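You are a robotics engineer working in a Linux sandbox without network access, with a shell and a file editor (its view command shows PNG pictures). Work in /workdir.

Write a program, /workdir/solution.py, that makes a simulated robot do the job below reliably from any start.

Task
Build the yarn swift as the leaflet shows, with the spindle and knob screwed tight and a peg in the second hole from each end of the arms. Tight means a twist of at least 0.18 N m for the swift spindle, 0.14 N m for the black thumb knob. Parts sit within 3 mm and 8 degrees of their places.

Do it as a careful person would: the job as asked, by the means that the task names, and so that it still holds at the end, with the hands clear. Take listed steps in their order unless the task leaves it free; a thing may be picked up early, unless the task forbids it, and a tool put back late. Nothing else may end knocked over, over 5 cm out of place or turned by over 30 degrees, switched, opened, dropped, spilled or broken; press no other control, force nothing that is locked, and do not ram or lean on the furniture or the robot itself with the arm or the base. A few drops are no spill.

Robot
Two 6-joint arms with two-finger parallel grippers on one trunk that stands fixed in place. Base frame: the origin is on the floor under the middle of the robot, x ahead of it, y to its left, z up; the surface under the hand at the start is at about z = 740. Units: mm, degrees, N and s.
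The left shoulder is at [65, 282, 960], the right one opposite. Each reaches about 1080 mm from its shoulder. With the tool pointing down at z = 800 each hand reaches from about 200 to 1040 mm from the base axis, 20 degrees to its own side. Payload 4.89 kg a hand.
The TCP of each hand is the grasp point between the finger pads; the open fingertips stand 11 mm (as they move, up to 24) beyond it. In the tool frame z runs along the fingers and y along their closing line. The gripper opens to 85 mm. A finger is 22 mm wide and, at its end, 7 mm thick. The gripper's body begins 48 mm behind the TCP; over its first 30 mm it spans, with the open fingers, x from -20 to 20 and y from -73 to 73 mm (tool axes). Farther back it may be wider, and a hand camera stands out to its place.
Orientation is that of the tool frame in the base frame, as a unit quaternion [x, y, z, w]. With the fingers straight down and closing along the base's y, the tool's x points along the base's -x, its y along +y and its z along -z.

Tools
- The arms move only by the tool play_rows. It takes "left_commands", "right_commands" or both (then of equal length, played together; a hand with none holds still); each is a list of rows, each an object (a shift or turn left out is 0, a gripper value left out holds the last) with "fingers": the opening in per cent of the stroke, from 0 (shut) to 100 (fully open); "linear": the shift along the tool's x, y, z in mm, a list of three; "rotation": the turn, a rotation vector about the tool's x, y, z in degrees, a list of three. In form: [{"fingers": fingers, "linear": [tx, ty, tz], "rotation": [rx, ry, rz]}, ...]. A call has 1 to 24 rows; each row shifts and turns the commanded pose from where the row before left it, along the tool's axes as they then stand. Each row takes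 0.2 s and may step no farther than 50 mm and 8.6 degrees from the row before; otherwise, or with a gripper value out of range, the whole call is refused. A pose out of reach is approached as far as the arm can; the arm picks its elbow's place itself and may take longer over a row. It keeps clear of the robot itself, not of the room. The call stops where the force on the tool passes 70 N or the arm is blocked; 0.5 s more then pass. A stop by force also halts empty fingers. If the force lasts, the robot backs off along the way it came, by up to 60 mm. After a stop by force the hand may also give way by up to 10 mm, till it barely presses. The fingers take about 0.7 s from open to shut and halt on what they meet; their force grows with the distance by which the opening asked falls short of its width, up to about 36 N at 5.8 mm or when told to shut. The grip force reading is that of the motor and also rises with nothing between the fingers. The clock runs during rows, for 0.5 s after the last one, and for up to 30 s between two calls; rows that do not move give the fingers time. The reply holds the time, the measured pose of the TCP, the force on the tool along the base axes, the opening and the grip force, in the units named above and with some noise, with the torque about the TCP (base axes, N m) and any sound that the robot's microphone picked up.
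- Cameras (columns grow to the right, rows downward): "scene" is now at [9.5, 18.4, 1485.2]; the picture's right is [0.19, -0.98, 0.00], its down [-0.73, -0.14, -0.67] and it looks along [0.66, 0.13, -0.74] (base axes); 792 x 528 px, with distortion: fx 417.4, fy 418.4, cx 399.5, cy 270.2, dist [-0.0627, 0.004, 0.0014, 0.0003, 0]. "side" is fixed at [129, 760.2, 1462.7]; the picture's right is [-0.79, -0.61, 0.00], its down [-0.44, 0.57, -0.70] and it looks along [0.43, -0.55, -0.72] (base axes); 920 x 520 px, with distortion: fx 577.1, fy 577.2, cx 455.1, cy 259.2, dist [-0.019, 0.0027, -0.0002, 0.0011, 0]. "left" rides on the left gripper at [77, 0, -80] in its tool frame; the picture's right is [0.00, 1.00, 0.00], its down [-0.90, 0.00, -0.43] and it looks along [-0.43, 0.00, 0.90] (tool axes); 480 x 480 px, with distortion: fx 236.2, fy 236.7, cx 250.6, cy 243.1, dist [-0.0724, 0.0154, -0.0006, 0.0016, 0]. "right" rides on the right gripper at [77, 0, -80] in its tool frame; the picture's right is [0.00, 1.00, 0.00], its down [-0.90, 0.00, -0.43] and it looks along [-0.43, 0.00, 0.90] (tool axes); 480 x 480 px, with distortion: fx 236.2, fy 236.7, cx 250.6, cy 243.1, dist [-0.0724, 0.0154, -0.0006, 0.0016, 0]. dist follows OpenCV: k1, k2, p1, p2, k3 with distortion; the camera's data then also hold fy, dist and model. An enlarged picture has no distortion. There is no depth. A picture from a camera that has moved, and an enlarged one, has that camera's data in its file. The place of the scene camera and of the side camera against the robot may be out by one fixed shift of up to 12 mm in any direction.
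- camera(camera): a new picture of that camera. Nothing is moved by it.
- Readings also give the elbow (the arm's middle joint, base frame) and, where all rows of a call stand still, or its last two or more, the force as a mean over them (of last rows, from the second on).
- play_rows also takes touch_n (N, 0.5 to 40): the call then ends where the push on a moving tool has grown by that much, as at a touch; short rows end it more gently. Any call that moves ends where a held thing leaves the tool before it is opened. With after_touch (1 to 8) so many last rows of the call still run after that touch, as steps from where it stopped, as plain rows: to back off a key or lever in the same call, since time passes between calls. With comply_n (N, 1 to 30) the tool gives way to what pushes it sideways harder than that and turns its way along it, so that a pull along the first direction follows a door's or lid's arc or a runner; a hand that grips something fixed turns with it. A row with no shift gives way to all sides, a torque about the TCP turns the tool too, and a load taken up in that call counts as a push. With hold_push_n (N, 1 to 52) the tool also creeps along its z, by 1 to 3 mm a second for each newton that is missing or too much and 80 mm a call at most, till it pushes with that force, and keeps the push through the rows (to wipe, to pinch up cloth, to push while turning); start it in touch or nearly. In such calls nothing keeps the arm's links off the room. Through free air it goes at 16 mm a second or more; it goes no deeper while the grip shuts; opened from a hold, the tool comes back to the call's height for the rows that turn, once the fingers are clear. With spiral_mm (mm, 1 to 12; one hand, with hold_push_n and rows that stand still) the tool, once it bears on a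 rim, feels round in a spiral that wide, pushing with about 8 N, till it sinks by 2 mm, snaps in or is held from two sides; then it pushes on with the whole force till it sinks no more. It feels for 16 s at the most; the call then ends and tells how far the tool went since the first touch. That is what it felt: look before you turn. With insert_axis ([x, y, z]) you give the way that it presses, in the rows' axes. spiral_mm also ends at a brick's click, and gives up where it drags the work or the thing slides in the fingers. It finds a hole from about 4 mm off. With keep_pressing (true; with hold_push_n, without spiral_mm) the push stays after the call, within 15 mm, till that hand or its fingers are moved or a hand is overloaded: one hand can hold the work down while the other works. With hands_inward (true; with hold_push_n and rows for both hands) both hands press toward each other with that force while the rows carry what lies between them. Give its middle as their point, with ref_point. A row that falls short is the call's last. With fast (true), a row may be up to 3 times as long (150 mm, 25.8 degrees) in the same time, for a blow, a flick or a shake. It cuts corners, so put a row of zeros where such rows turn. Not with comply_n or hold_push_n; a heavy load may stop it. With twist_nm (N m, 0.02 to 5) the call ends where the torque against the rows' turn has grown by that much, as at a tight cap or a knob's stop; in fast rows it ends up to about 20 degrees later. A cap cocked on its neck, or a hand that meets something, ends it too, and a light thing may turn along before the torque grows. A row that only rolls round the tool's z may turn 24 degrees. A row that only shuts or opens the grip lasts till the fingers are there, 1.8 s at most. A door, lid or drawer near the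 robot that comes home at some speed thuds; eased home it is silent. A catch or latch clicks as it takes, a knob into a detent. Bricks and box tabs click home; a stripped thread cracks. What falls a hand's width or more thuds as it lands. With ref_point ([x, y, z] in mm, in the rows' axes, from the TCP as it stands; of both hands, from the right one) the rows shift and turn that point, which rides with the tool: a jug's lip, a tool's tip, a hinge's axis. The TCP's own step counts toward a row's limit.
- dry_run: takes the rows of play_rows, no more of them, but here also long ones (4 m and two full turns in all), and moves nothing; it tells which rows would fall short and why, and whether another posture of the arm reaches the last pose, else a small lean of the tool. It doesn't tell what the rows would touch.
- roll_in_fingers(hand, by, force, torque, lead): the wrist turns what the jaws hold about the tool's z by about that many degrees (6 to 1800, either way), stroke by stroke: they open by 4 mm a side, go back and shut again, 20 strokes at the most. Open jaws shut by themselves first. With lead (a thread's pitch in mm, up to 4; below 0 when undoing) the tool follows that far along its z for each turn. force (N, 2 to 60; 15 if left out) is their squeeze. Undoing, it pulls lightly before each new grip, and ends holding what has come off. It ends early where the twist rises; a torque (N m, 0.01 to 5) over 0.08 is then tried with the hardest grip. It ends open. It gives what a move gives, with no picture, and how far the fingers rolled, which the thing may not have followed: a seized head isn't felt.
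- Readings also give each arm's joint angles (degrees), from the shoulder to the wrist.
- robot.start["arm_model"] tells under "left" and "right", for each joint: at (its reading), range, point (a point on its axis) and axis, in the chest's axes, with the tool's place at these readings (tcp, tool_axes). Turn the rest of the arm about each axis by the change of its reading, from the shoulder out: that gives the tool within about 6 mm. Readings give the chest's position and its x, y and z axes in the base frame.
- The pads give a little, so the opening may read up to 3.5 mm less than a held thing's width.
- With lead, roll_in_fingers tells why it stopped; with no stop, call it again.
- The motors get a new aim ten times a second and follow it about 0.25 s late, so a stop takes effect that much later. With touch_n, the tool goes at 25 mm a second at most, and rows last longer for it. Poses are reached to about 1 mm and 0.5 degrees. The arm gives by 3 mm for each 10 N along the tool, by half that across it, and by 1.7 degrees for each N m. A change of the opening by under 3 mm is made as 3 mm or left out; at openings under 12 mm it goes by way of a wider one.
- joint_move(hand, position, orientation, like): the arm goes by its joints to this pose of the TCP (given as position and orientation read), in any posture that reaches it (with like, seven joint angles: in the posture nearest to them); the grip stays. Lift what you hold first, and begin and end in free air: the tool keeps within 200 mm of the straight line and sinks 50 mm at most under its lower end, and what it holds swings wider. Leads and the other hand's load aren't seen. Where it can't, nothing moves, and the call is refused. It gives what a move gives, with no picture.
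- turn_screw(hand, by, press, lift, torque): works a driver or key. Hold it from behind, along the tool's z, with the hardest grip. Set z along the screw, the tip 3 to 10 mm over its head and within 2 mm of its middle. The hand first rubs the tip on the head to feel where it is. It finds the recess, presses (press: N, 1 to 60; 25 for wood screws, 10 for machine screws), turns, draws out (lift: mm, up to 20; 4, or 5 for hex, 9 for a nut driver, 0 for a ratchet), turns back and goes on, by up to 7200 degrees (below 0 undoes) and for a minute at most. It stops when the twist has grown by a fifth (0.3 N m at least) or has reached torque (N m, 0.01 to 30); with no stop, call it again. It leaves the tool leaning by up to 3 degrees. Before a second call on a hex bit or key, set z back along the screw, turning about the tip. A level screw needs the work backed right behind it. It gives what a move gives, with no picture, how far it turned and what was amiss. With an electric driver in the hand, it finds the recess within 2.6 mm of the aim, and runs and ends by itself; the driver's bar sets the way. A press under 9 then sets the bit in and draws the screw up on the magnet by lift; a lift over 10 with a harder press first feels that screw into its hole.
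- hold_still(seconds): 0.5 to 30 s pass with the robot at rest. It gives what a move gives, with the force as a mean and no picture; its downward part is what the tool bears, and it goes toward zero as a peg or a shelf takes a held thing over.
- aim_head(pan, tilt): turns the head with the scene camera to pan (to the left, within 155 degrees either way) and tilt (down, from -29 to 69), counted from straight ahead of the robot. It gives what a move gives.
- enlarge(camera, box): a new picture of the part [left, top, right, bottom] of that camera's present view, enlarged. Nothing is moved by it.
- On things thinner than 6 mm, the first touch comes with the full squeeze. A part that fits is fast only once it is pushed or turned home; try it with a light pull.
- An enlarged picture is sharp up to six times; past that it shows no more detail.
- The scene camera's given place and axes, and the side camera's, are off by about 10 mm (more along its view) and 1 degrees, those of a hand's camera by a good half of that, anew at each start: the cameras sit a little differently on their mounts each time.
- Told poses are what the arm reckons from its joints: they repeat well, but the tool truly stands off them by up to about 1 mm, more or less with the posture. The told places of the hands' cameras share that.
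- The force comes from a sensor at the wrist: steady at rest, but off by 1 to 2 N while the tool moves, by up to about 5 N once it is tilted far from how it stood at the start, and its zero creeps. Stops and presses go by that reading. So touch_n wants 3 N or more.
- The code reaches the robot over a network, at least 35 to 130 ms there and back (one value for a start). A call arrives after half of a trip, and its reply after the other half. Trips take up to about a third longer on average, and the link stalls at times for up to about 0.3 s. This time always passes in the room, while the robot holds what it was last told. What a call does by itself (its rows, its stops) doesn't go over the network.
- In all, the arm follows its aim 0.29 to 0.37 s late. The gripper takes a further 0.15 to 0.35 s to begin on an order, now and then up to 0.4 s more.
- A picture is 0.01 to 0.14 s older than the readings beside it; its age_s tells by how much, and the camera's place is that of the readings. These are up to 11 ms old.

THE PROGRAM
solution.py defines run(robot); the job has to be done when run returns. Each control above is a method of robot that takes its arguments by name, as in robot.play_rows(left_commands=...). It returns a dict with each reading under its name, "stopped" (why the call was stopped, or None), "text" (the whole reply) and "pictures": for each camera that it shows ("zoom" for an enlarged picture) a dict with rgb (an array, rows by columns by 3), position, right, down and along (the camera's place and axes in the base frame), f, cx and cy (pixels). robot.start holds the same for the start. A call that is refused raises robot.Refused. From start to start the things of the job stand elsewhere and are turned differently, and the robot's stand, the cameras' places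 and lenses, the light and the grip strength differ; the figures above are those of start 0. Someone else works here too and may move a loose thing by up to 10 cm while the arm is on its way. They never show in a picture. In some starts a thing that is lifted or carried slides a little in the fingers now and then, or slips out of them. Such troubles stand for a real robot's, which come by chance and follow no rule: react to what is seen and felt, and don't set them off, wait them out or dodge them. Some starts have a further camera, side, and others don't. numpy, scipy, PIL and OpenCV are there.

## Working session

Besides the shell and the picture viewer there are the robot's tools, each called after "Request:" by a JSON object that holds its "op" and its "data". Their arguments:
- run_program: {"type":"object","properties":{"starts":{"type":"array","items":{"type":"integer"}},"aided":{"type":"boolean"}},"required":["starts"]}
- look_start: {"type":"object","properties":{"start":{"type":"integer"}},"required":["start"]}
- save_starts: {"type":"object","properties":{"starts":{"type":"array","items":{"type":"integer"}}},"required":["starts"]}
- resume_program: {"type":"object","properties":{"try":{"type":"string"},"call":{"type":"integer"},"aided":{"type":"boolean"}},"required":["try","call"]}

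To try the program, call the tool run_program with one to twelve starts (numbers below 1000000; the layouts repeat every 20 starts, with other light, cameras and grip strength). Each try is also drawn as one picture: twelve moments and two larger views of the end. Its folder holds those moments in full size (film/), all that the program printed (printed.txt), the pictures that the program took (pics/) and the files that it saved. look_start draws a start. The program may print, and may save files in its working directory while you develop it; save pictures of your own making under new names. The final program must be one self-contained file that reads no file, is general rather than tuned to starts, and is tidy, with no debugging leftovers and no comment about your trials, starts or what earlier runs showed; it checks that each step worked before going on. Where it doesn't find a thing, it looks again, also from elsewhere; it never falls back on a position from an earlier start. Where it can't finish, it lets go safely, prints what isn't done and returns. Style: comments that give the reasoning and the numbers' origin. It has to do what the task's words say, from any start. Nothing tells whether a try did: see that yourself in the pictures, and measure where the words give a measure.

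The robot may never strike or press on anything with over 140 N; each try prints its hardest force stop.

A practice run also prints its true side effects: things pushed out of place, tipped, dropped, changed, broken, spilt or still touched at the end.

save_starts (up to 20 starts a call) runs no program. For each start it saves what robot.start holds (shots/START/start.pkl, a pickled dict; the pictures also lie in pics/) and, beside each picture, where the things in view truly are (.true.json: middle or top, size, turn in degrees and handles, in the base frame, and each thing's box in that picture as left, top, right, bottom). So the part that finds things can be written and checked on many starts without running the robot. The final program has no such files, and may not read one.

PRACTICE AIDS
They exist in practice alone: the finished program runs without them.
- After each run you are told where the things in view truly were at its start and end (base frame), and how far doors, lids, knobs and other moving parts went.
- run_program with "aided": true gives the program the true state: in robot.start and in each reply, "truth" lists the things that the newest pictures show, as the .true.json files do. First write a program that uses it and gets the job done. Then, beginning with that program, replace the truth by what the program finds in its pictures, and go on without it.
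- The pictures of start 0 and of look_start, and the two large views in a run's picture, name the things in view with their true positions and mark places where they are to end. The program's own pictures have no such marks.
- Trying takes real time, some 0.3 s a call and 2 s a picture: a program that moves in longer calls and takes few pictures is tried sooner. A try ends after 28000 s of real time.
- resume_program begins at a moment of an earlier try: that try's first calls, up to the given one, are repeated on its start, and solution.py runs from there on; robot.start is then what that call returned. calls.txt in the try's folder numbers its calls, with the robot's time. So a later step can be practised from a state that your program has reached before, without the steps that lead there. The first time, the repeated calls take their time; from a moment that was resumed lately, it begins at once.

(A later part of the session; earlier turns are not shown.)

```bash
cd /workdir && cat src/d_hand.py
```

```text
# --------------------------------------------------------------------- hands

STROKE = 85.0  # full opening of the fingers


def reach(opening):
    """How far the fingertips stand beyond the TCP; they swing on 57 mm links."""
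    return 24.1 - 57.15 + np.sqrt(57.15 ** 2 - (opening / 2 - 6) ** 2)


def hand_boxes(opening):
    """The gripper as boxes (x from, x to, |y| up to, z up to) in the tool frame."""
    half, tip = opening / 2, reach(opening)
    return [(-11, 11, half + 7, tip),        # pads, and what they close on
            (-11, 11, half + 13, tip - 7),   # their carriers
            (-15, 15, half + 34, tip - 42),  # knuckles
            (-20, 20, 73, -45),              # body
            (-54, 98, 22, -76),              # cable block and camera
            (-36, 36, 40, -95),              # flange
            (-70, 70, 70, -180)]             # wrist


def clearance(tool, boxes, points):
    """Least distance of any point from the boxes; below 0 where they overlap."""
    x, y, z = tool.inverse().points(points).T
    return min(np.max([x0 - x, x - x1, np.abs(y) - y1, z - z1], axis=0).min() for x0, x1, y1, z1 in boxes)


def yaw_of(tool):
    return heading(-tool.R[:, 0])


def backed(tool, distance):
    return tool.shifted(-tool.axis * distance)


def between(start, end, step, swing=8.0):
    """Poses along the straight way from start to end.

    The yaw runs through 0 and never through 180, where the wrist's last joint
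    has its limit.  8 degrees a row stays under the 8.6 that a row may turn.
    """
    yaws = yaw_of(start), yaw_of(end)
    leans = [turn(-Z * yaw) @ pose.R for yaw, pose in zip(yaws, (start, end))]
    change = turn_of(leans[0].T @ leans[1])
    count = int(np.ceil(max(np.linalg.norm(end.p - start.p) / step,
                            (np.linalg.norm(change) + abs(yaws[1] - yaws[0])) / swing, 1)))
    return [Pose(start.p + (end.p - start.p) * k,
                 turn(Z * (yaws[0] + (yaws[1] - yaws[0]) * k)) @ leans[0] @ turn(change * k))
            for k in np.linspace(0, 1, count + 1)]


def rows_along(poses):
    steps = [a.inverse() @ b for a, b in zip(poses, poses[1:])]
    return [{"linear": step.p.tolist(), "rotation": turn_of(step.R).tolist()} for step in steps]


class Hand:
    """One arm with its gripper and camera."""

    def __init__(self, robot, side):
        self.robot, self.side = robot, side
        self.outward = 1 if side == "left" else -1
        self.base = np.array([60.0, 420.0 * self.outward, 960.0])  # where the arm's first two axes meet
        self.mount = np.zeros(6)
        self.part = self.held = None  # what it holds, and that part's pose in the tool frame
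        self.origin = None            # where that part lay, and the yaw at which it was taken
        self.read(robot.hold_still(seconds=0.5))
        self.lens = self.view()
        self.eye = self.pose.inverse() @ self.lens.told

    def read(self, reply):
        self.pose = Pose(np.array(reply[self.side + "_position"], float),
                         Rotation.from_quat(reply[self.side + "_orientation"]).as_matrix())
        self.width = float(reply[self.side + "_width"])
        self.force = np.array(reply[self.side + "_contact_force"], float)
        self.torque = np.array(reply[self.side + "_torque"], float)

    def play(self, rows, **options):
        """Plays rows; tells whether the touch or twist that was asked for ended them."""
        for k in range(0, len(rows), 24):
            reply = self.robot.play_rows(**{self.side + "_commands": rows[k:k + 24]}, **options)
            self.read(reply)
            why = reply["stopped"]
            if self.part and (self.width < 3 or why and "left the tool" in why):
                name, self.part = self.part.name, None
                raise Slipped(f"the {name} slipped out of the fingers")
            if why and ("touch_n" in options or "twist_nm" in options):
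                return True
            if why:
                raise Trouble(f"the {self.side} arm {why}")
        return False

    def go(self, target, step=None, **options):
        step = step or (30.0 if self.part else 45.0)
        return self.play(rows_along(between(self.pose, target, step)), **options)

    def settle(self, target):
        """Goes to a pose, and corrects for the millimetre that a move lands off."""
        for _ in range(3):
            self.go(target, 10.0)
            if np.linalg.norm(self.pose.p - target.p) < 0.6:
                return
        if np.linalg.norm(self.pose.p - target.p) > 2.5:
            raise Trouble(f"the {self.side} arm cannot reach its pose")

    def land(self, point):
        """Brings the held part's origin exactly to a point, with 4 mm of free air round it.

        A joint ignores a change of under 0.06 degrees, a millimetre at the hand.
        So each correction is made by way of a detour, which moves all joints.
        """
        detour = turn(Z * heading(self.pose.p - self.base)) @ [-4, 4, 4]
        for _ in range(7):
            self.play([{"linear": (self.pose.R.T @ shift).tolist()}
                       for shift in (point - self.load.p + detour, -detour)])
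            if np.linalg.norm((point - self.load.p)[:2]) < 0.25:
                return

    def lower(self, z, step, **options):
        """Takes the held part straight down (or up) to a height; sideways it then keeps to 0.3 mm."""
        return self.go(self.pose.shifted(Z * (z - self.load.p[2])), step, **options)

    def feel(self):
        """The mean force at rest, which is steady to about 0.3 N."""
        self.play([{}] * 4)
        return self.force

    @property
    def load(self):
        return self.pose @ self.held

    def overreach(self, tool):
        """The level shift by which a pose lies too far out; zero if it is in reach.

        From the arm's model: two links of 817 mm in all, one of 100 that stands
        133 to the side, and the wrist 242 behind the TCP.  The links are taken
        27 mm shorter, so that the arm is never quite stretched.
        """
        way = backed(tool, 242).p - self.base
        limit = np.hypot(np.sqrt(max(805 ** 2 - way[2] ** 2, 0)) + 85, 133)
        way[2] = 0
        return unit(way) * max(np.linalg.norm(way) - limit, 0)

    def swing(self, centre, angle, sink=0.0, step=8.0):
        """Rows that turn the tool about the vertical through `centre`, sinking meanwhile."""
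        shares = np.linspace(0, 1, int(np.ceil(abs(angle) / step)) + 1)
        local = self.pose.shifted(-centre)
        return rows_along([upright(centre - Z * sink * k, angle * k) @ local for k in shares])

    def roll(self, yaw, step=23.0):
        """Rows that roll a downward tool to that yaw; such rows may turn 24 degrees."""
        angle = yaw_of(self.pose) - yaw
        count = int(np.ceil(abs(angle) / step)) or 1
        return [{"rotation": [0, 0, angle / count]}] * count

    def open(self, opening=STROKE):
        self.part = None
        self.play([{"fingers": min(100.0, 100 * opening / STROKE)}])

    def shut(self):
        self.play([{"fingers": 0}])

    def take(self, part, pose):
        """Notes a part in the shut fingers, which have drawn a long one into line."""
        self.part, self.held, self.origin = part, self.pose.inverse() @ pose, (pose, yaw_of(self.pose))
        if part.tall:
            pads, flat = Z * reach(self.width), np.array([1, 0, 1])
            twist = turn(np.degrees(np.cross(self.held.axis, unit(self.held.axis * flat))))
            self.held = Pose(pads + twist @ (self.held.p - pads) * flat, twist @ self.held.R)

    def view(self, at=None, size=None):
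        """A whole picture, or an enlarged one about `size` mm wide round a point."""
        if at is None:
            return View(self.robot.camera(camera=self.side)["pictures"][self.side], self.mount)
        q = (self.pose @ self.eye @ Pose(self.mount[:3], turn(self.mount[3:]))).inverse().points(at)
        side = self.lens.rgb.shape[0]
        # Past six times, an enlargement shows nothing more.
        half = np.clip(self.lens.focal[0] * size / max(q[2], 1.0), side / 6, side - 2) / 2
        u, v = np.clip(self.lens.pixels(q), half, side - half)
        box = [int(u - half), int(v - half), int(u + half), int(v + half)]
        return View(self.robot.enlarge(camera=self.side, box=box)["pictures"]["zoom"], self.mount)

    def view_of(self, part, pose):
        """A picture that suits the part: whole for a bar, enlarged otherwise."""
        if not part.round:
            return self.view()
        return self.view(pose.points(Z * part.height * 0.6), 60 + part.length * (1.0 if pose.tilt > 45 else 0.5))

    def boxes(self):
        """The gripper's boxes, and one round what it holds."""
        boxes = hand_boxes(self.width)
        if self.part:
            x, y, z = self.held.points(self.part.body()).T
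            boxes.append((x.min(), x.max(), np.abs(y).max(), z.max()))
        return boxes

    def holding_pose(self, goal, yaw):
        """The tool pose that puts the held part at `goal`, the tool's yaw near `yaw`.

        A round part may be spun about its axis at will, a bar by half turns.
        """
        spin = wrap(heading(goal.R.T @ turn(Z * yaw) @ Y) - heading(self.held.R.T @ Y))
        spin = spin if self.part.round else 180 * round(spin / 180)
        return goal @ upright((0, 0, 0), spin) @ self.held.inverse()

    def measure_grip(self):
        """Measures how a bar or disc sits in the fingers; it can slide and pivot on the pads."""
        part, pads = self.part, backed(self.pose, 8 - reach(self.width))
        view = self.view_of(part, self.load)
        # One view confuses the tool's x with its z; what slides does so mainly downward.
        spread = (2.5 if part.round else 1.5, 2, 7, 2.5, 9, 0 if part.round else 1.5)
        pose, quality = fit(part, [view], self.load, spread, pads, effort=5000)
        if quality < 0.4 or np.linalg.norm(pose.p - self.load.p) > 5:
            wide = fit(part, [view], self.load, np.multiply(spread, (3, 1, 2.3, 1, 2, 1)), pads, effort=20000)
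            pose, quality = wide if wide[1] > quality + 0.04 else (pose, quality)
        if quality < 0.25:
            raise Trouble(f"the {part.name} does not sit in the fingers as it should")
        self.held = self.pose.inverse() @ pose
```

```bash
cd /workdir && cat src/e_bench.py
```

```text
# ------------------------------------------------------- finding and picking

BARS = (NOTCHED_FOOT, CROSS_FOOT, PALE_ARM, DARK_ARM)
SMALL = (SPINDLE, PEG, SPACER, RING, WASHER, KNOB)
TOPPLING = (SPINDLE, PEG, SPACER, KNOB)  # these can come to rest on their sides
BOARD = 6.0     # thickness of the parts boards
SOCKETED = 7.0  # height at which spindle and pegs stand in their sockets
GOOD = 0.33     # least quality of a true fit; clutter reaches about 0.25
LIKELY = 0.27   # in a whole picture a true part has a merit of 0.3 to 0.8 ...
POSSIBLE = 0.15  # ... and less only in shadow or half hidden

# Width at the place gripped, and heights of the fingertips above the part's
# underside, the best first.  Flat parts are taken nearly to the ground, since
# they may slide; spindle and pegs so that their tops stay clear of the palm.
GRIPS = {NOTCHED_FOOT: (40, (4, 11)), CROSS_FOOT: (40, (4, 11)),
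         PALE_ARM: (34, (2.5, 7, 10)), DARK_ARM: (34, (2.5, 7, 10)),
         SPACER: (34, (6,)), RING: (42, (1.5,)), WASHER: (24, (1.5,)), KNOB: (30, (4,)),
         SPINDLE: (8, (50,)), PEG: (15.5, (46,))}
# A bar is held just beside its notch (half a notch 20.5, half a finger 11 and
# 4.5 to spare), which leaves its middle hole in plain view of the camera.
BESIDE_NOTCH = 36.0
# A lying part is taken at this pitch and stands after a quarter turn, at -38.
# Both keep the hand and its camera 25 mm or more over the table.
SLANT = 52.0


def on_side(part, centre, direction):
    """The pose of a round part that lies with its top toward `direction`."""
    return Pose(centre, turn(Z * direction) @ turn(Y * 90)).moved(-Z * part.height / 2)


def room_in(free, cell):
    """For each cell of a map, its distance from the nearest one that is not free."""
    free = cv2.morphologyEx(free.astype(np.uint8), cv2.MORPH_CLOSE, np.ones((3, 3)))
    free[[0, -1]] = free[:, [0, -1]] = 0
    return cv2.distanceTransform(free, cv2.DIST_L2, 5) * cell


class Bench:
    """Knows where the things on the table are, and fetches them."""

    CELL = 4.0
    GROUND = np.stack(np.meshgrid(np.arange(250, 1050, CELL), np.arange(-750, 650, CELL), [TABLE],
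                                  indexing="ij"), axis=-1)[:, :, 0]

    def __init__(self, robot):
        self.left, self.right = Hand(robot, "left"), Hand(robot, "right")
        self.loose = {part: [] for part in BARS + SMALL}  # last seen poses
        self.built = {}    # parts in the swift
        self.pegs = {}     # pegs in the swift, by hole
        self.sockets = []  # the sockets that have been emptied
        self.lost = {}     # the places over which parts left the fingers unplanned
        self.tried = []    # tool poses of the grasps that have failed since the last good one
        self.working = None

    def hand_for(self, part):
        return self.right if part.round else self.left

    def other(self, hand):
        return self.left if hand is self.right else self.right

    def fixed(self):
        """What stays where it is, as (part, pose)."""
        return (list(self.built.items()) + [(PEG, pose) for pose in self.pegs.values()]
                + [(SOCKET, pose) for pose in self.sockets])

    def things(self):
        return self.fixed() + [(part, pose) for part, poses in self.loose.items() for pose in poses]

    # ---- moving about

    def obstacles(self, but=None):
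        return np.vstack([pose.points(part.body()) for part, pose in self.things() if pose is not but] + [[0, 0, 0]])

    def travel(self, hand, target):
        """Up, across and down, no higher than it takes to clear all by 12 mm."""
        points, boxes, other = self.obstacles(), hand.boxes(), self.other(hand)
        if hand is self.working and min(np.linalg.norm(backed(target, way).p - other.pose.p)
                                        for way in (0, 120, 240)) < 190:
            self.park(other)

        def clear(start, end):
            return all(clearance(pose, boxes, points) > 12 for pose in between(start, end, 15.0))

        if not clear(hand.pose, target):
            for z in max(hand.pose.p[2], target.p[2]) + np.arange(0, 300, 10):
                start, end = (Pose(at_height(pose.p, z), pose.R) for pose in (hand.pose, target))
                if clear(start, end):
                    break
            for pose, low in ((start, hand.pose), (end, target)):
                if z > low.p[2] + 1:
                    hand.go(pose)
        hand.go(target)

    def hover(self, hand, target):
        """Travels to a pose for looking, drawn within reach and raised until it is clear."""
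        points, boxes = self.obstacles(), hand.boxes()
        target = target.shifted(-hand.overreach(target))
        while clearance(target, boxes, points) < 14:
            target = target.shifted(Z * 5)
        self.travel(hand, target)

    def park(self, hand):
        """Out to its own side, above everything, and out of the other's way."""
        self.travel(hand, Pose(np.array([450.0, hand.outward * 480, TABLE + 270]), downward()))

    def post(self, *targets):
        """Stands the left camera beside the swift, where no peg hides those points from it."""
        def camera(angle):
            return self.built[NOTCHED_FOOT].p + turn(Z * angle) @ [0, 450, 330]

        def room(angle):
            # A line of sight is over the pegs' tops after 250 mm.
            gaps = [np.linalg.norm((target + unit(camera(angle) - target) * way - peg.p)[:2])
                    for target in targets for way in range(50, 260, 10) for peg in self.pegs.values()]
            return min(gaps + [26])

        angle = max((0, 8, -8, 16, -16, 24), key=room)
        # Pitched like this, its own fingers hide nothing up to the pegs' tops.
        axes = downward(angle - 90, -45)
        tool = Pose(camera(angle) - axes @ self.left.eye.p, axes)
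        if np.linalg.norm(tool.p - self.left.pose.p) > 10:
            self.left.open()
            self.travel(self.left, tool)

    def use(self, hand):
        """Moves the other hand aside.  The left one waits where it sees the swift from the side."""
        if hand is not self.working:
            self.park(self.other(hand))
            if hand is self.right and NOTCHED_FOOT in self.built:
                self.post()
            self.working = hand

    # ---- finding

    def survey(self, hand, place, parts):
        """Looks down from `place` and notes where those parts lie."""
        self.use(hand)
        hand.open()
        self.hover(hand, Pose(np.array(place, float), downward()))
        view, seen = hand.view(), {}
        for part, pose in self.fixed():
            view.blank(part, pose)
        for part in parts:
            if part in self.built:
                continue
            level = TABLE + (SOCKETED if part.tall else BOARD / 2) + part.height / 2
            spread = (4, 4, 0, 0, 0, 0) if part.tall else (4, 4, 4, 15, 15, 0) if part.round else (8, 6, 6, 0, 3, 3)
            seen[part] = self.sift(part, spot(part, view, level, spread, count=8 if part in (PEG, KNOB) else 4))
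            likely = [pose for merit, pose in seen[part] if merit > LIKELY]
            if likely:
                self.loose[part] = likely[:4 - len(self.pegs) if part is PEG else 1]
        return view, seen

    def sift(self, part, sightings):
        """Drops faint sightings, and those of a knob that are really of a black socket."""
        sockets = self.sockets + self.loose[PEG] + self.loose[SPINDLE] if part is KNOB else []
        return [(merit, pose) for merit, pose in sightings if merit > POSSIBLE
                and all(np.linalg.norm((middle(part, pose).p - socket.p)[:2]) > 21 for socket in sockets)]

    def spot_fallen(self, part, view):
        """Sightings of a part on its side, or on top of something else."""
        for other, pose in self.things():
            if other is not part:
                view.blank(other, pose)
        found = []
        if part in TOPPLING:
            spread = (4, 4, 8, 6, 14, 0) if part.tall else (4, 4, 4, 15, 15, 0)
            found += spot(part, view, TABLE + BOARD + part.width / 2, spread, lying=True, count=8)
        if not part.tall:
            spread = (4, 4, 14, 25, 25, 0) if part.round else (14, 8, 20, 10, 14, 4)
            for level in (25, 55, 85):
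                found += spot(part, view, TABLE + level + part.height / 2, spread, count=2)
        return self.sift(part, found)

    def lookouts(self, part):
        """Hands and places to look from: where it fell, over the parts last seen, then all over.

        The camera sees from 20 degrees behind the vertical to 37 ahead, so the
        hand stands short of the farthest part.
        """
        own = self.hand_for(part)
        if part in self.lost:
            yield own, at_height(self.lost[part], TABLE + 330)
        known = np.array([pose.p for other in (SMALL if part.round else BARS) for pose in self.loose[other]])
        if len(known):
            far, centre = known[:, 0].max(), (known.min(0) + known.max(0)) / 2
            if part.round:
                yield own, (min(far - 105, centre[0] + 40), centre[1], TABLE + 330)
            else:
                yield own, (centre[0], centre[1], TABLE + 400)
        for hand in (own, self.other(own)):
            for x, y, z in ((600, 250, 440), (480, -150, 340), (720, -150, 340), (720, 100, 340),
                            (480, 100, 340), (480, 420, 340), (720, 400, 340)):
                yield hand, (x, hand.outward * y, TABLE + z)

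    def stereo(self, hand, part, guess):
        """Two pictures from either side of a part, 130 mm apart."""
        yaw = 0.0 if part.round else wrap(guess.yaw, 180)
        standing = part.tall and guess.tilt < 45
        top = guess.points(Z * part.height) if standing else middle(part, guess).p + Z * 10
        sides = [top + turn(Z * yaw) @ [30, side, 70 if standing else 120] for side in (65, -65)]
        views = []
        for place in sorted(sides, key=lambda p: np.linalg.norm(p - hand.pose.p)):
            self.hover(hand, Pose(place, downward(yaw)))
            views.append(hand.view_of(part, guess))
        return views

    def inspect(self, hand, part, guess, fallen=False):
        """The pose of a loose part from close by, or None if it is not there."""
        views, centre = self.stereo(hand, part, guess), middle(part, guess).p
        level = upright(centre - Z * part.height / 2, guess.yaw)
        fits = []
        if part.tall and guess.tilt < 45:
            fits.append(fit(part, views, level, (10, 10, 9, 0, 0, 0)))
        elif not part.tall:  # it may lean over a board's edge: a disc by up to 25 degrees
            spread = (12, 12, 8, 30, 30, 0) if part.round else (10, 10, 9, 15, 5, 4)
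            fits.append(fit(part, views, level, spread, effort=5000))
            if fallen and guess.tilt < 45:
                fits += [fit(part, views, guess, np.add(spread, (4, 4, 14, 0, 0, 0)), effort=15000) for _ in range(3)]
        if fallen and part in TOPPLING and (guess.tilt > 45 or not part.tall):
            for offset in (0, 180, 0, 180) if part.tall else range(0, 360, 45):
                way = on_side(part, centre, heading(guess.axis) + offset)
                spread = (16, 12, 16, 10, 20, 0) if part.tall else (12, 12, 12, 28, 15, 0)
                fits.append(fit(part.bare, views, way, spread, middle(part, way), effort=8000))
        pose, quality = max(fits, key=lambda pair: pair[1])
        if quality < GOOD:
            return None
        if fallen and part is KNOB and pose.tilt < 45:
            top = about_middle(part, pose, X * 180)
            if fit(KNOB_BORE, views, top, (2, 2, 2, 0, 0, 0), effort=300)[1] > 0.55:
                return top
        # The way it must be resting tells its height better than the pictures do.
        height = pose.p[2] - TABLE
        # A narrow bar's roll is judged less well than its slope.
        slope, roll = np.degrees(np.abs(pose.R[2, :2]))
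        if (pose.tilt < 8 if part.round else slope < 1.8 and roll < 4.5) and height < SOCKETED + 3:
            rest = 0 if height < BOARD / 2 else SOCKETED if part.tall else BOARD
            return upright(at_height(pose.points(Z * part.height), TABLE + rest), pose.yaw)
        return pose

    def note_loose(self, part, pose):
        others = [other for other in self.loose[part] if part is PEG and np.linalg.norm(other.p - pose.p) > 25]
        self.loose[part] = [pose] + others

    def find(self, part):
        """Looks for a part from one place after another, the likeliest sightings first."""
        empty = []
        for number, (hand, place) in enumerate(self.lookouts(part)):
            fallen = part in self.lost or number >= 2
            view, seen = self.survey(hand, place, SMALL if part.round else BARS)
            sightings = [(merit, pose) for merit, pose in seen[part] if merit > (POSSIBLE if fallen else LIKELY)]
            if part is PEG:  # those nearest the swift first, while there is room beside it
                sightings = [(merit + (2 + pose.p[1] / 300) * (merit > 0.45), pose) for merit, pose in sightings]
            if fallen:
                sightings += self.spot_fallen(part, view)
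            tries = 0
            for _, guess in sorted(sightings, key=lambda pair: -pair[0]):
                centre = middle(part, guess).p
                if tries == 3 or any(np.linalg.norm(centre - p) < 12 for p in empty):
                    continue
                pose = self.inspect(hand, part, guess, fallen)
                if pose:
                    self.note_loose(part, pose)
                    return pose
                empty.append(centre)
                tries += 1
        raise GiveUp(f"the {part.name} is nowhere to be seen")

    def calibrate(self, hand, foot, doubt):
        """Finds the camera's mounting error from six views of the foot's hole.

        Turning the hand separates a shift of the camera from the hole's place;
        pitching it and changing the distance separate a turn from a shift.
        """
        notch = Z * NOTCHED_FOOT.height / 2
        self.use(hand)
        hand.open()
        self.hover(hand, Pose(foot.points(notch) + [50, 0, 230], downward()))
        foot, quality = fit(NOTCHED_FOOT, [hand.view()], foot, (30, 30, 0, 0, 0, 6), effort=6000)
        if quality < GOOD:
            raise Trouble("the notched foot is not where it was")
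        hole, height, views, marks = foot.points(notch), foot.points(notch)[2], [], []
        for yaw, pitch, offset in ((0, 0, (50, 0, 230)), (0, 20, (100, 70, 150)), (0, -20, (-40, -70, 150)),
                                   (-50, 0, (40, 0, 140)), (55, 0, (10, 0, 140)), (110, 0, (60, 0, 140))):
            yaw *= -hand.outward
            self.hover(hand, Pose(hole + turn(Z * yaw) @ offset, downward(yaw, pitch)))
            view = hand.view(hole, 90)
            mark, _ = fit(FOOT_HOLE, [view], upright(hole), (24, 24, 0, 0, 0, 0), effort=5000)
            mark, quality = fit(FOOT_HOLE, [view], mark, (2, 2, 12, 0, 0, 0), Pose(mark.p, view.camera.R), effort=300)
            if quality < 0.55:
                raise Trouble("the foot's hole was not seen")
            views.append(view)
            marks.append(np.array(view.project(mark.p)))
            hand.mount, hole, misses = solve_mount(views, marks, height, doubt)
        # A foot that lay still leaves 0.1 to 0.6 mm.
        if misses.max() > 1.2:
            hand.mount = np.zeros(6)
            raise Trouble("the foot moved while the camera was calibrated")
        return upright(at_height(hole, height) - notch, foot.yaw)

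    # ---- picking

    def standing_grasps(self, part, pose, lean=0.0):
        """Ways to take a part that is the right way up, as (cost, pose of the fingertips, margin).

        lean is the least angle by which the fingers are to point away from the camera.
        """
        width, levels = GRIPS[part]
        if part.round:
            pitches = (-lean, -lean - 10) if part.tall else (0, 10, -10, 20, -20)
            ways = [(abs(pitch + lean) / 6, Z * 0, yaw, pitch) for yaw in range(-180, 180, 10) for pitch in pitches]
            margins = (9,) if part.tall else (8, 5)
        else:
            ways = [(0.0, turn(Z * yaw) @ X * BESIDE_NOTCH, yaw, 0) for yaw in (0, 180)]
            margins = (6, 4, 2.5)
        for cost, place, yaw, pitch in ways:
            for level in levels:
                # Pitched fingers dip one corner, so they are held that much higher.
                tips = pose @ Pose(place + Z * (level + 11 * np.sin(np.radians(abs(pitch)))), downward(yaw, pitch))
                corners = tips.points([[x, y * (width / 2 + 12), 0] for x in (-11, 11) for y in (-1, 1)])
                if corners[:, 2].min() > TABLE + 0.7:
                    for margin in margins:
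                        yield cost + (level - levels[0]) / 3 + (margins[0] - margin) / 3, tips, margin

    def fallen_grasps(self, part, pose, slanted):
        """Ways to take a round part on its side or its head: slanted, or else from above."""
        floor = max(pose.points(part.body())[:, 2].min(), TABLE)
        # Along a spindle or peg, the first stretch leaves its lower end in view.
        stations = (60, 50, 72, 84) + (() if slanted else (30, 97)) if part.tall else (part.height / 2,)
        direction = heading(pose.axis)
        if pose.tilt > 135:
            ways = [(0, yaw) for yaw in range(-120, 121, 15)]
        else:  # taken askew, a long part turns into line as the fingers shut
            ways = [(abs(skew) / 8, direction + skew + back) for back in ((0,) if slanted else (0, 180))
                    for skew in ((0, 20, -20) if part.tall and not slanted else (0,))]
        for rank, station in enumerate(stations):
            for cost, yaw in ways:
                for pitch in (SLANT,) if slanted else (0, 15, -15, 30, -30):
                    tips = backed(Pose(pose.points(Z * station), downward(yaw, pitch)), -1.5 if slanted else -7)
                    tips = tips.shifted(Z * max(floor + 1.2 + 11 * np.sin(np.radians(abs(pitch))) - tips.p[2], 0))
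                    for margin in (9,) if cost else (8, 4):
                        yield cost + rank + abs(pitch) / 15 + abs(8 - margin) / 3, tips, margin

    def plan_grasp(self, hand, part, pose, grasps):
        """The plainest grasp in reach with room round the hand, as (tool pose, opening); else None."""
        width, points = GRIPS[part][0], self.obstacles(but=pose)
        points = points[(np.linalg.norm(points - pose.p, axis=1) < 350) | (points[:, 2] == 0)]
        enough, options = 8.0 if part.round else 3.0, []
        for cost, tips, margin in grasps:
            tool, opening = backed(tips, reach(width)), width + 2 * margin
            excess = np.linalg.norm(hand.overreach(tool))
            if abs(yaw_of(tool)) <= 125 and excess < 12:
                room = min(clearance(tool, hand_boxes(opening), points), enough)
                cost += sum(4 for other in self.tried if np.abs(other.p - tool.p).max() < 6
                            and np.abs(other.R - tool.R).max() < 0.12)
                if room > -2:  # the boxes are that much larger than the hand
                    options.append((1.5 * room - cost - abs(yaw_of(tool)) / 60 - excess / 3, tool, opening))
        return max(options, key=lambda option: option[0])[1:] if options else None

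    def pick(self, hand, part, pose, grasp):
        if grasp is None:
            raise Trouble(f"the {part.name} lies so that it cannot be taken")
        (tool, opening), standing = grasp, pose.tilt < 45
        self.use(hand)
        self.tried.append(tool)
        # The hand first stops with its fingertips 16 mm over the part ...
        top = pose.points(part.body())[:, 2].max()
        approach = (top + 16 - tool.points(Z * reach(opening))[2]) / -tool.axis[2]
        hand.open(opening)
        self.travel(hand, backed(tool, approach))
        # ... and looks once more, in case the part has been moved meanwhile.
        seen, quality = fit(part if standing else part.bare, [hand.view_of(part, pose)], pose,
                            (5, 5, 0, 0, 0, 0 if part.round and standing else 2),
                            upright(middle(part, pose).p), effort=1000)
        if quality < GOOD:
            raise Trouble(f"the {part.name} is no longer where it was seen")
        tool = seen @ pose.inverse() @ tool
        hand.settle(backed(tool, approach))
        if hand.go(backed(tool, 7), 5.0, touch_n=6) or hand.go(tool, 1.5, touch_n=6):
            # A stop just short is at the board, on which the part then rests as well.
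            if np.linalg.norm(hand.pose.p - tool.p) > (4 if standing else 7):
                hand.go(backed(tool, approach))
                raise Trouble(f"the fingers met something beside the {part.name}")
        hand.shut()
        if abs(hand.width - GRIPS[part][0]) > 3:
            hand.open(opening)
            hand.go(backed(tool, approach))
            raise Trouble(f"the fingers missed the {part.name}")
        hand.take(part, seen)
        self.tried = []
        self.loose[part] = [other for other in self.loose[part] if other is not pose]
        if part.tall and standing and abs(pose.p[2] - TABLE - SOCKETED) < 0.1:
            self.sockets.append(upright(at_height(pose.p, TABLE + BOARD)))
        else:
            self.lost.pop(part, None)
        hand.go(hand.pose.shifted(Z * (40 if standing else 80)), 10.0)

    def let_go(self, hand):
        """Opens the fingers and draws them off the part."""
        part = hand.part
        top = hand.load.points(part.body())[:, 2].max()
        hand.open(max(part.width, hand.width) + 14)
        hand.go(hand.pose.shifted(Z * max(20, top + 42 - hand.pose.p[2])), 20.0)

    def set_down(self, hand, goal, yaw):
        """Sets the held part on the ground at `goal`, and lets go."""
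        tool = hand.holding_pose(goal, yaw)
        self.travel(hand, tool.shifted(Z * 30))
        if not hand.go(tool.shifted(Z * 9), 5.0, touch_n=5):
            hand.go(tool.shifted(-Z * 4), 1.0, touch_n=4)
        self.let_go(hand)

    def clear_place(self, hand):
        """A flat, bare place in reach of that hand, with nothing tall where the slanted right hand goes."""
        wish = self.built[NOTCHED_FOOT].p + ([-30, -330, 0] if hand is self.right else [-150, -250, 0])
        view, _ = self.survey(self.right, at_height(wish, TABLE + 330), SMALL)
        tall = self.obstacles()
        tall = tall[tall[:, 2] > TABLE + 35][::8]
        options = []
        for surface, ground in (("table", self.GROUND), ("board", self.GROUND + Z * BOARD)):
            room = room_in(look_up(view.mask(surface), view.project(ground)) > 0.5, self.CELL)
            for place, space in zip(ground[room > 25], room[room > 25]):
                way = tall - place
                blocked = ((np.abs(way[:, 0]) < 90) & (way[:, 1] > -260) & (way[:, 1] < 90)).any()
                blocked |= np.linalg.norm(place - hand.base) > 850
                options.append((min(space, 70) - 0.08 * np.linalg.norm(place - wish) - 100 * blocked, place))
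        if not options:
            raise Trouble("there is no room to lay a part down")
        return max(options, key=lambda option: option[0])[1]

    def fetch(self, part, lean):
        """Takes up a part so that it can be held upright.

        One that has fallen over is laid in a clear place with its top to the
        right, taken there at a slant and given a quarter turn.  One that is on
        its head takes two such turns.  What has rolled out of the right hand's
        reach is brought to the clear place by the left one.
        """
        own, place = self.hand_for(part), None
        for _ in range(6):
            pose = self.find(part)
            standing = pose.tilt < 45
            ready = (place is not None and not standing and np.linalg.norm(middle(part, pose).p - place) < 70
                     and pose.axis[1] < -0.85)
            for hand in (own, self.left):
                grasp = self.plan_grasp(hand, part, pose, self.standing_grasps(part, pose, lean) if standing
                                        else self.fallen_grasps(part, pose, ready or pose.tilt > 135))
                if grasp:
                    break
            final = hand is own and (standing or ready and part.tall)
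            if grasp and not final and place is None:
                place = self.clear_place(hand)
                self.note_loose(part, pose)
            self.pick(hand, part, pose, grasp)
            if final:
                return
            if standing or ready:
                self.set_down(hand, upright(place), 0.0)
            else:
                lying = on_side(part, place + Z * part.width / 2, -90)
                self.set_down(hand, lying, -90.0 if hand.held.axis[0] < 0 else 90.0)
            self.lost[part] = place
        raise Trouble(f"the {part.name} cannot be stood up")
```

```bash
cd /workdir && sed -n 1,300p src/f_job.py
```

```text
# ------------------------------------------------------------------ building

# Heights of the parts' undersides in the finished swift: sums of the parts'
# heights, the half-laps sharing one level.
SEATS = {part: TABLE + height for part, height in (
    (NOTCHED_FOOT, 0), (CROSS_FOOT, 0), (SPINDLE, 2), (SPACER, 40), (RING, 62),
    (PALE_ARM, 71), (DARK_ARM, 71), (WASHER, 89), (KNOB, 99), (PEG, 73))}
FEET_TOP, ARMS_TOP, ROD_TOP = TABLE + 24, TABLE + 89, TABLE + 110

# How each part goes in, in heights of its underside: where it meets the swift,
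# where it is safely engaged and would fall home by itself, and how low it is
# carried.  mark is the feature aimed at, and touch the force that ends the way.
Way = namedtuple("Way", "mouth engaged end mark touch")
WAYS = {part: Way(ROD_TOP, ROD_TOP - 8, SEATS[part], ROD_TIP, 5) for part in (SPACER, RING, PALE_ARM, WASHER)}
WAYS[CROSS_FOOT] = Way(FEET_TOP, FEET_TOP - 15, SEATS[CROSS_FOOT], None, 5)
WAYS[DARK_ARM] = Way(ROD_TOP, ROD_TOP - 17, SEATS[DARK_ARM], ROD_TIP, 5)  # its bore begins 9 up, over its notch
WAYS[SPINDLE] = Way(FEET_TOP, FEET_TOP - 7, SEATS[SPINDLE] + 5, FOOT_HOLE, 4)
WAYS[KNOB] = Way(ROD_TOP, ROD_TOP - 1.5, SEATS[KNOB] + 6.5, ROD_TIP, 4)
WAYS[PEG] = Way(ARMS_TOP, ARMS_TOP - 11, SEATS[PEG] + 1, PEG_HOLE, 4)

# Both threads (M6 and M8) take six turns.  The twist aimed at is about twice
# the task's figure, since the wrist's reading includes friction.  The base holds
# 0.034 N m on the table for each newton of weight and press, which sets the press.
Thread = namedtuple("Thread", "pitch needed aim press")
THREADS = {SPINDLE: Thread(1.0, 0.18, 0.40, 10.0), KNOB: Thread(1.25, 0.14, 0.29, 5.0)}
TURNS = 6
STROKE_YAWS = 145.0, -120.0  # keeps the last joint inside its range of 175 either way


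class Builder(Bench):
    """Puts the swift together."""

    stuck = None              # the pose of a part that has stopped short on the swift
    side_error = np.zeros(3)  # by how much the waiting left camera is off at the swift

    # ---- the place to build on

    def choose_site(self):
        """The place on the bare table with the most room for the cross of arms."""
        foot = self.loose[NOTCHED_FOOT][0]
        view, _ = self.survey(self.left, (min(foot.p[0], 650) - 20, foot.p[1], TABLE + 400), BARS)
        free = look_up(view.mask("table"), view.project(self.GROUND)) > 0.5
        # The foot's own place counts as free, with the strip that its height hides.
        u, v, _ = np.moveaxis(np.abs(foot.inverse().points(self.GROUND)), 2, 0)
        free |= (u < NOTCHED_FOOT.length / 2 + 18) & (v < NOTCHED_FOOT.width / 2 + 16)
        # Lying diagonally, the cross needs the least width between the boards.
        span = int(PALE_ARM.length / 2 / np.sqrt(2) / self.CELL)
        cross = np.eye(2 * span + 1, dtype=np.uint8)
        room = cv2.erode(room_in(free, self.CELL), cross | cross[::-1])
        # 25 mm of room is a must and 60 is plenty; in between, room is traded
        # for the right hand's reach, which ends near 880.
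        far = np.linalg.norm((self.GROUND - self.right.base)[..., :2], axis=-1)
        merit = (3 * np.minimum(room, 25) + 0.3 * np.minimum(room, 60) + 0.05 * room
                 - 0.5 * np.maximum(far - 800, 0) - 0.06 * np.linalg.norm(self.GROUND - [520, 0, TABLE], axis=-1))
        best = np.unravel_index(merit.argmax(), merit.shape)
        if room[best] < 15:
            raise Trouble("there is no room on the table to build")
        return self.GROUND[best]

    # ---- the swift so far

    def note(self, part, pose):
        """Records a part in the swift; all the others share its axis."""
        self.built[part] = pose
        for other, known in self.built.items():
            self.built[other] = Pose(at_height(pose.p, known.p[2]), known.R)

    def check(self, hand, part, spread=8.0, spin=8.0):
        """Measures a part of the swift again in its seat; tells whether it is there."""
        known = self.built[part]
        pose, quality = fit(part, [hand.view_of(part, known)], known,
                            (spread, spread, 0, 0, 0, 0 if part.round else spin), effort=int(300 * spread))
        if quality > GOOD:
            self.note(part, pose)
        return quality > GOOD

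    def look_over(self, hand, part):
        """Looks at a part of the swift from above, and from farther if it has shifted."""
        for height, spread, spin in ((110, 8, 8), (220, 30, 45)):
            self.hover(hand, Pose(self.built[part].points(Z * part.height) + [45, 0, height], downward()))
            if self.check(hand, part, spread, spin):
                return True
        return False

    def follow_feet(self):
        """Notes how far the feet have turned along with a screw, which is clockwise."""
        foot = self.built[NOTCHED_FOOT]
        self.post()
        pose, quality = fit(NOTCHED_FOOT, [self.left.view(foot.p, 330)], foot @ upright((0, 0, 0), -35),
                            (5, 5, 0, 0, 0, 42), effort=6000)
        if quality > 0.25:
            for part, across in ((NOTCHED_FOOT, 0), (CROSS_FOOT, 90)):
                self.built[part] = upright(foot.p, pose.yaw + across)

    def is_seated(self, part, seat, slack=3.0):
        """Whether two views show a part in its seat; if so, it is recorded there."""
        hand, lean = self.hand_for(part), 0 if part.round else 6
        self.built[part] = seat
        for _ in range(2):
            known = self.built[part].shifted(Z * 3)
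            pose, quality = fit(part, self.stereo(hand, part, known), known,
                                (8, 8, 11, lean, lean, lean), effort=6000)
            if quality > GOOD or not self.look_over(hand, part):
                break
        del self.built[part]
        if quality <= GOOD:
            return False
        askew = not part.round and abs(wrap(pose.yaw - seat.yaw, 180)) > 4.5
        if abs(pose.p[2] - seat.p[2]) > slack or pose.tilt > 5.5 or askew:
            self.stuck = pose
            return False
        self.note(part, upright(at_height(pose.p, seat.p[2]), pose.yaw))
        return True

    # ---- setting parts in

    def watch(self, front, hole, mark):
        """Measures the lower end of a held spindle or peg from two sides; tells whether it could.

        The hand's own picture, `front`, shows how it stands between the pads, where
        a tapered peg has a degree of play, but cannot tell a tilt toward itself from
        a slide.  The left camera can; it is first lined up on the hole, which
        cancels its errors.
        """
        hand, side = self.right, self.left.view(hole.p + Z * 30, 110)
        seen, quality = fit(mark, [side], hole, (7, 7, 0, 0, 0, 0), Pose(hole.p, side.camera.R), effort=2000)
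        if quality > GOOD:
            self.side_error = seen.p - hole.p
        side.camera = side.camera.shifted(-self.side_error)
        pose, play = hand.load, 1.5 if hand.part is PEG else 0
        # The first fit allows for a slide and a pivot on the pads, 55 mm up the part.
        for view, spread, pivot, effort in ((side, (4, 0, 12, 0, 13, 0), 55, 15000),
                                            (front, (3, 3, 0, play, 0, 0), 20, 3000),
                                            (side, (3.5, 0, 2, 0, 2, 0), 20, 2000)):
            pose, quality = fit(hand.part.lower_end(42), [view], pose, spread,
                                Pose(pose.points(Z * pivot), hand.pose.R), effort)
            if quality < GOOD:
                return False
        hand.held = hand.pose.inverse() @ pose
        return True

    def aim(self, hand, below, goal):
        """The held part's pose in the mouth, from a last look; None if that shows something amiss."""
        part, way = hand.part, WAYS[hand.part]
        if not part.tall:
            hand.measure_grip()
            if not self.check(hand, below):
                return None
        mouth = Pose(at_height(goal().p, way.mouth), goal().R)
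        if not way.mark:
            return mouth
        spread, front = 6 if part.tall else 2.5, hand.view(mouth.p, 60)
        seen, quality = fit(way.mark, [front], mouth, (spread, spread, 0, 0, 0, 0), effort=1200)
        if part.tall:
            return seen if quality > 0.4 and self.watch(front, seen, way.mark) else None
        return seen if quality > 0.4 else mouth

    def approach(self, hand, below, goal, yaw, shift, spin=0.0):
        """Lines the held part up just over its mouth; goal() is reckoned from the part `below`."""
        part = hand.part
        # A disc or a bar is first held to one side, where it does not hide its target.
        aside = turn(Z * yaw) @ ([0, 0, 0] if part.tall else [45, 0, 0] if part.round else [0, 55, 0])
        for _ in range(4):
            over = Pose(at_height(goal().p, WAYS[part].mouth + 25) + aside, goal().R)
            self.hover(hand, hand.holding_pose(over, yaw))
            mouth = self.aim(hand, below, goal)
            if mouth:
                mouth = mouth.shifted(shift) @ upright((0, 0, 0), spin)
                hand.go(hand.holding_pose(mouth.shifted(Z * 15), yaw))
                hand.land(mouth.p + Z * 8)
                return
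            if not self.look_over(hand, below):
                raise GiveUp(f"the {below.name} is no longer in its place")
        raise Trouble(f"the place for the {part.name} cannot be made out")

    def insert(self, part, below, goal, yaw=0.0):
        """Lowers the held part into the swift under a touch guard."""
        hand, way = self.hand_for(part), WAYS[part]
        # Should it meet the rim, it tries round about; the first steps lie
        # along the tool's x, in which the camera judges the part least well.
        for dx, dy, spin in ((0, 0, 0), (0, 0, 0), (1.5, 0, 1), (-1.5, 0, -1), (0, 1.5, 0), (0, -1.5, 0),
                             (3, 0, 2), (-3, 0, -2)):
            self.approach(hand, below, goal, yaw, turn(Z * yaw) @ [dx, dy, 0], spin)
            # Slowly through the mouth and onto the seat; a disc goes faster in between.
            for z, step in ((way.mouth - 6, 1.2), (way.end + 4, 4.0 if part.round else 1.2), (way.end, 1.0)):
                z = max(z, way.end)
                if hand.load.p[2] > z + 0.8 and hand.lower(z, step, touch_n=way.touch):
                    break
            if hand.load.p[2] < way.engaged:
                return
            print(f"the {part.name} stopped {hand.load.p[2] - way.end:.0f} mm short; trying again")
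            hand.lower(way.mouth + 14, 3.0)
        raise Trouble(f"the {part.name} does not go in")

    def insert_peg(self, arm, end, yaw):
        """Eases the held peg into its hole, to 1 mm over its seat.

        The loose arms tip under 0.6 N at the hole, far below any touch guard, and
        if they snap back, or a peg drops in askew, all pegs are shaken out.  So
        the left camera watches the next hole in the arm for any sag.  The peg is
        aimed a little outward: a tipping arm moves its hole that way, and frees itself.
        """
        hand, way = self.right, WAYS[PEG]
        station = end * (161 if self.built[arm].R[1, 0] * end > 0 else 95)  # the neighbour on the camera's side

        def neighbour(known):
            view = self.left.view(known.p, 110)
            return fit(PEG_HOLE, [view], known, (6, 0, 8, 0, 0, 0), upright(known.p, view.camera.yaw), effort=1500)[0]

        self.post(*self.built[arm].points([[station, 0, arm.height], [end * SECOND_HOLE, 0, arm.height]]))
        for outward in (0.2, 0.2, 0.7, -0.3, 0.2, 1.1, -0.7, 0.2):
            self.approach(hand, arm, lambda: self.hole(arm, end), yaw, self.built[arm].R @ X * end * outward)
            level = neighbour(self.built[arm].moved([station, 0, arm.height]).shifted(self.side_error))
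            for z in (way.mouth - 3.5, way.mouth - 11, way.end):
                # Rows of nearly 4 mm move every joint, so the peg does not wander.
                touched = hand.lower(z, 4.3, touch_n=way.touch)
                # The arms tip over the ring's edge, 20 mm from their middle.
                sag = (level.p - neighbour(level).p)[2] * (SECOND_HOLE - 20) / (abs(station) - 20)
                if touched or sag > 0.9:
                    hand.lower(hand.load.p[2] + max(sag, 1.0), 0.7)
                    break
            if hand.load.p[2] < way.engaged:
                return
            print("the peg catches in its hole; trying again")
            hand.lower(way.mouth + 2, 1.0)
            hand.lower(way.mouth + 14, 4.0)
        raise Trouble("the peg does not go in")

    def attempt(self, part, place, is_there, lean=0.0):
        """Fetches a part, places it and looks for it in its place, anew after any trouble."""
        hand = self.hand_for(part)
        for _ in range(8):
            stuck, self.stuck, carried = self.stuck, None, False
            try:
                if stuck:
                    grasps = self.standing_grasps(part, stuck, lean)
                    self.pick(hand, part, stuck, self.plan_grasp(hand, part, stuck, grasps))
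                else:
                    self.fetch(part, lean)
                carried = True
                place()
            except Trouble as trouble:
                print(f"{trouble}; starting this step again")
                if isinstance(trouble, Slipped):
                    self.lost[part] = self.working.pose.p
                self.recover(self.working)
                self.use(hand)
            if carried or stuck:
                left_at = hand.pose.p
                if is_there():
                    return
                print(f"the {part.name} is not in its place")
                self.lost.setdefault(part, left_at)
        raise GiveUp(f"the {part.name} could not be fitted")

    def recover(self, hand):
        """Puts back what the hand still holds, and raises the hand."""
        part = hand.part
        try:
            if part:
                hand.go(hand.pose.shifted(Z * 15), 5.0)
                self.set_down(hand, *hand.origin)
                self.note_loose(part, hand.origin[0])
        except Trouble as trouble:
            print(trouble)
        hand.open(hand.width + 14)
        hand.go(Pose(at_height(hand.pose.p, max(hand.pose.p[2], TABLE + 230)), hand.pose.R), 20.0)

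    def retry(self, action):
        for _ in range(4):
            try:
                return action()
            except Trouble as trouble:
                print(f"{trouble}; trying again")
                last = trouble
        raise GiveUp(str(last))

    # ---- screwing

    def run_down(self, part, turns):
        """Spins a screw down in strokes of the wrist until it seats, in about that many turns.

        The twist stop of 0.07 N m lies under the 0.1 at which the thin rod slips
        in the fingers.
        """
        hand, pitch, (width, (level,)) = self.right, THREADS[part].pitch, GRIPS[part]

        def grip(turned):
            z = SEATS[part] + pitch * max(turns - turned, 0) + level + reach(width)
            return Pose(at_height(self.built[part].p, z), downward(yaw_of(hand.pose)))

        hand.open(width + 20)
        self.travel(hand, Pose(at_height(self.built[part].p, ROD_TOP + 60), downward()))
        if hand.go(grip(0), 4.0, touch_n=6):
            raise Trouble(f"the fingers cannot get round the {part.name}")
        turned = 0.0
        while turned < turns + 1.5:
            hand.go(grip(turned), 5.0)
```

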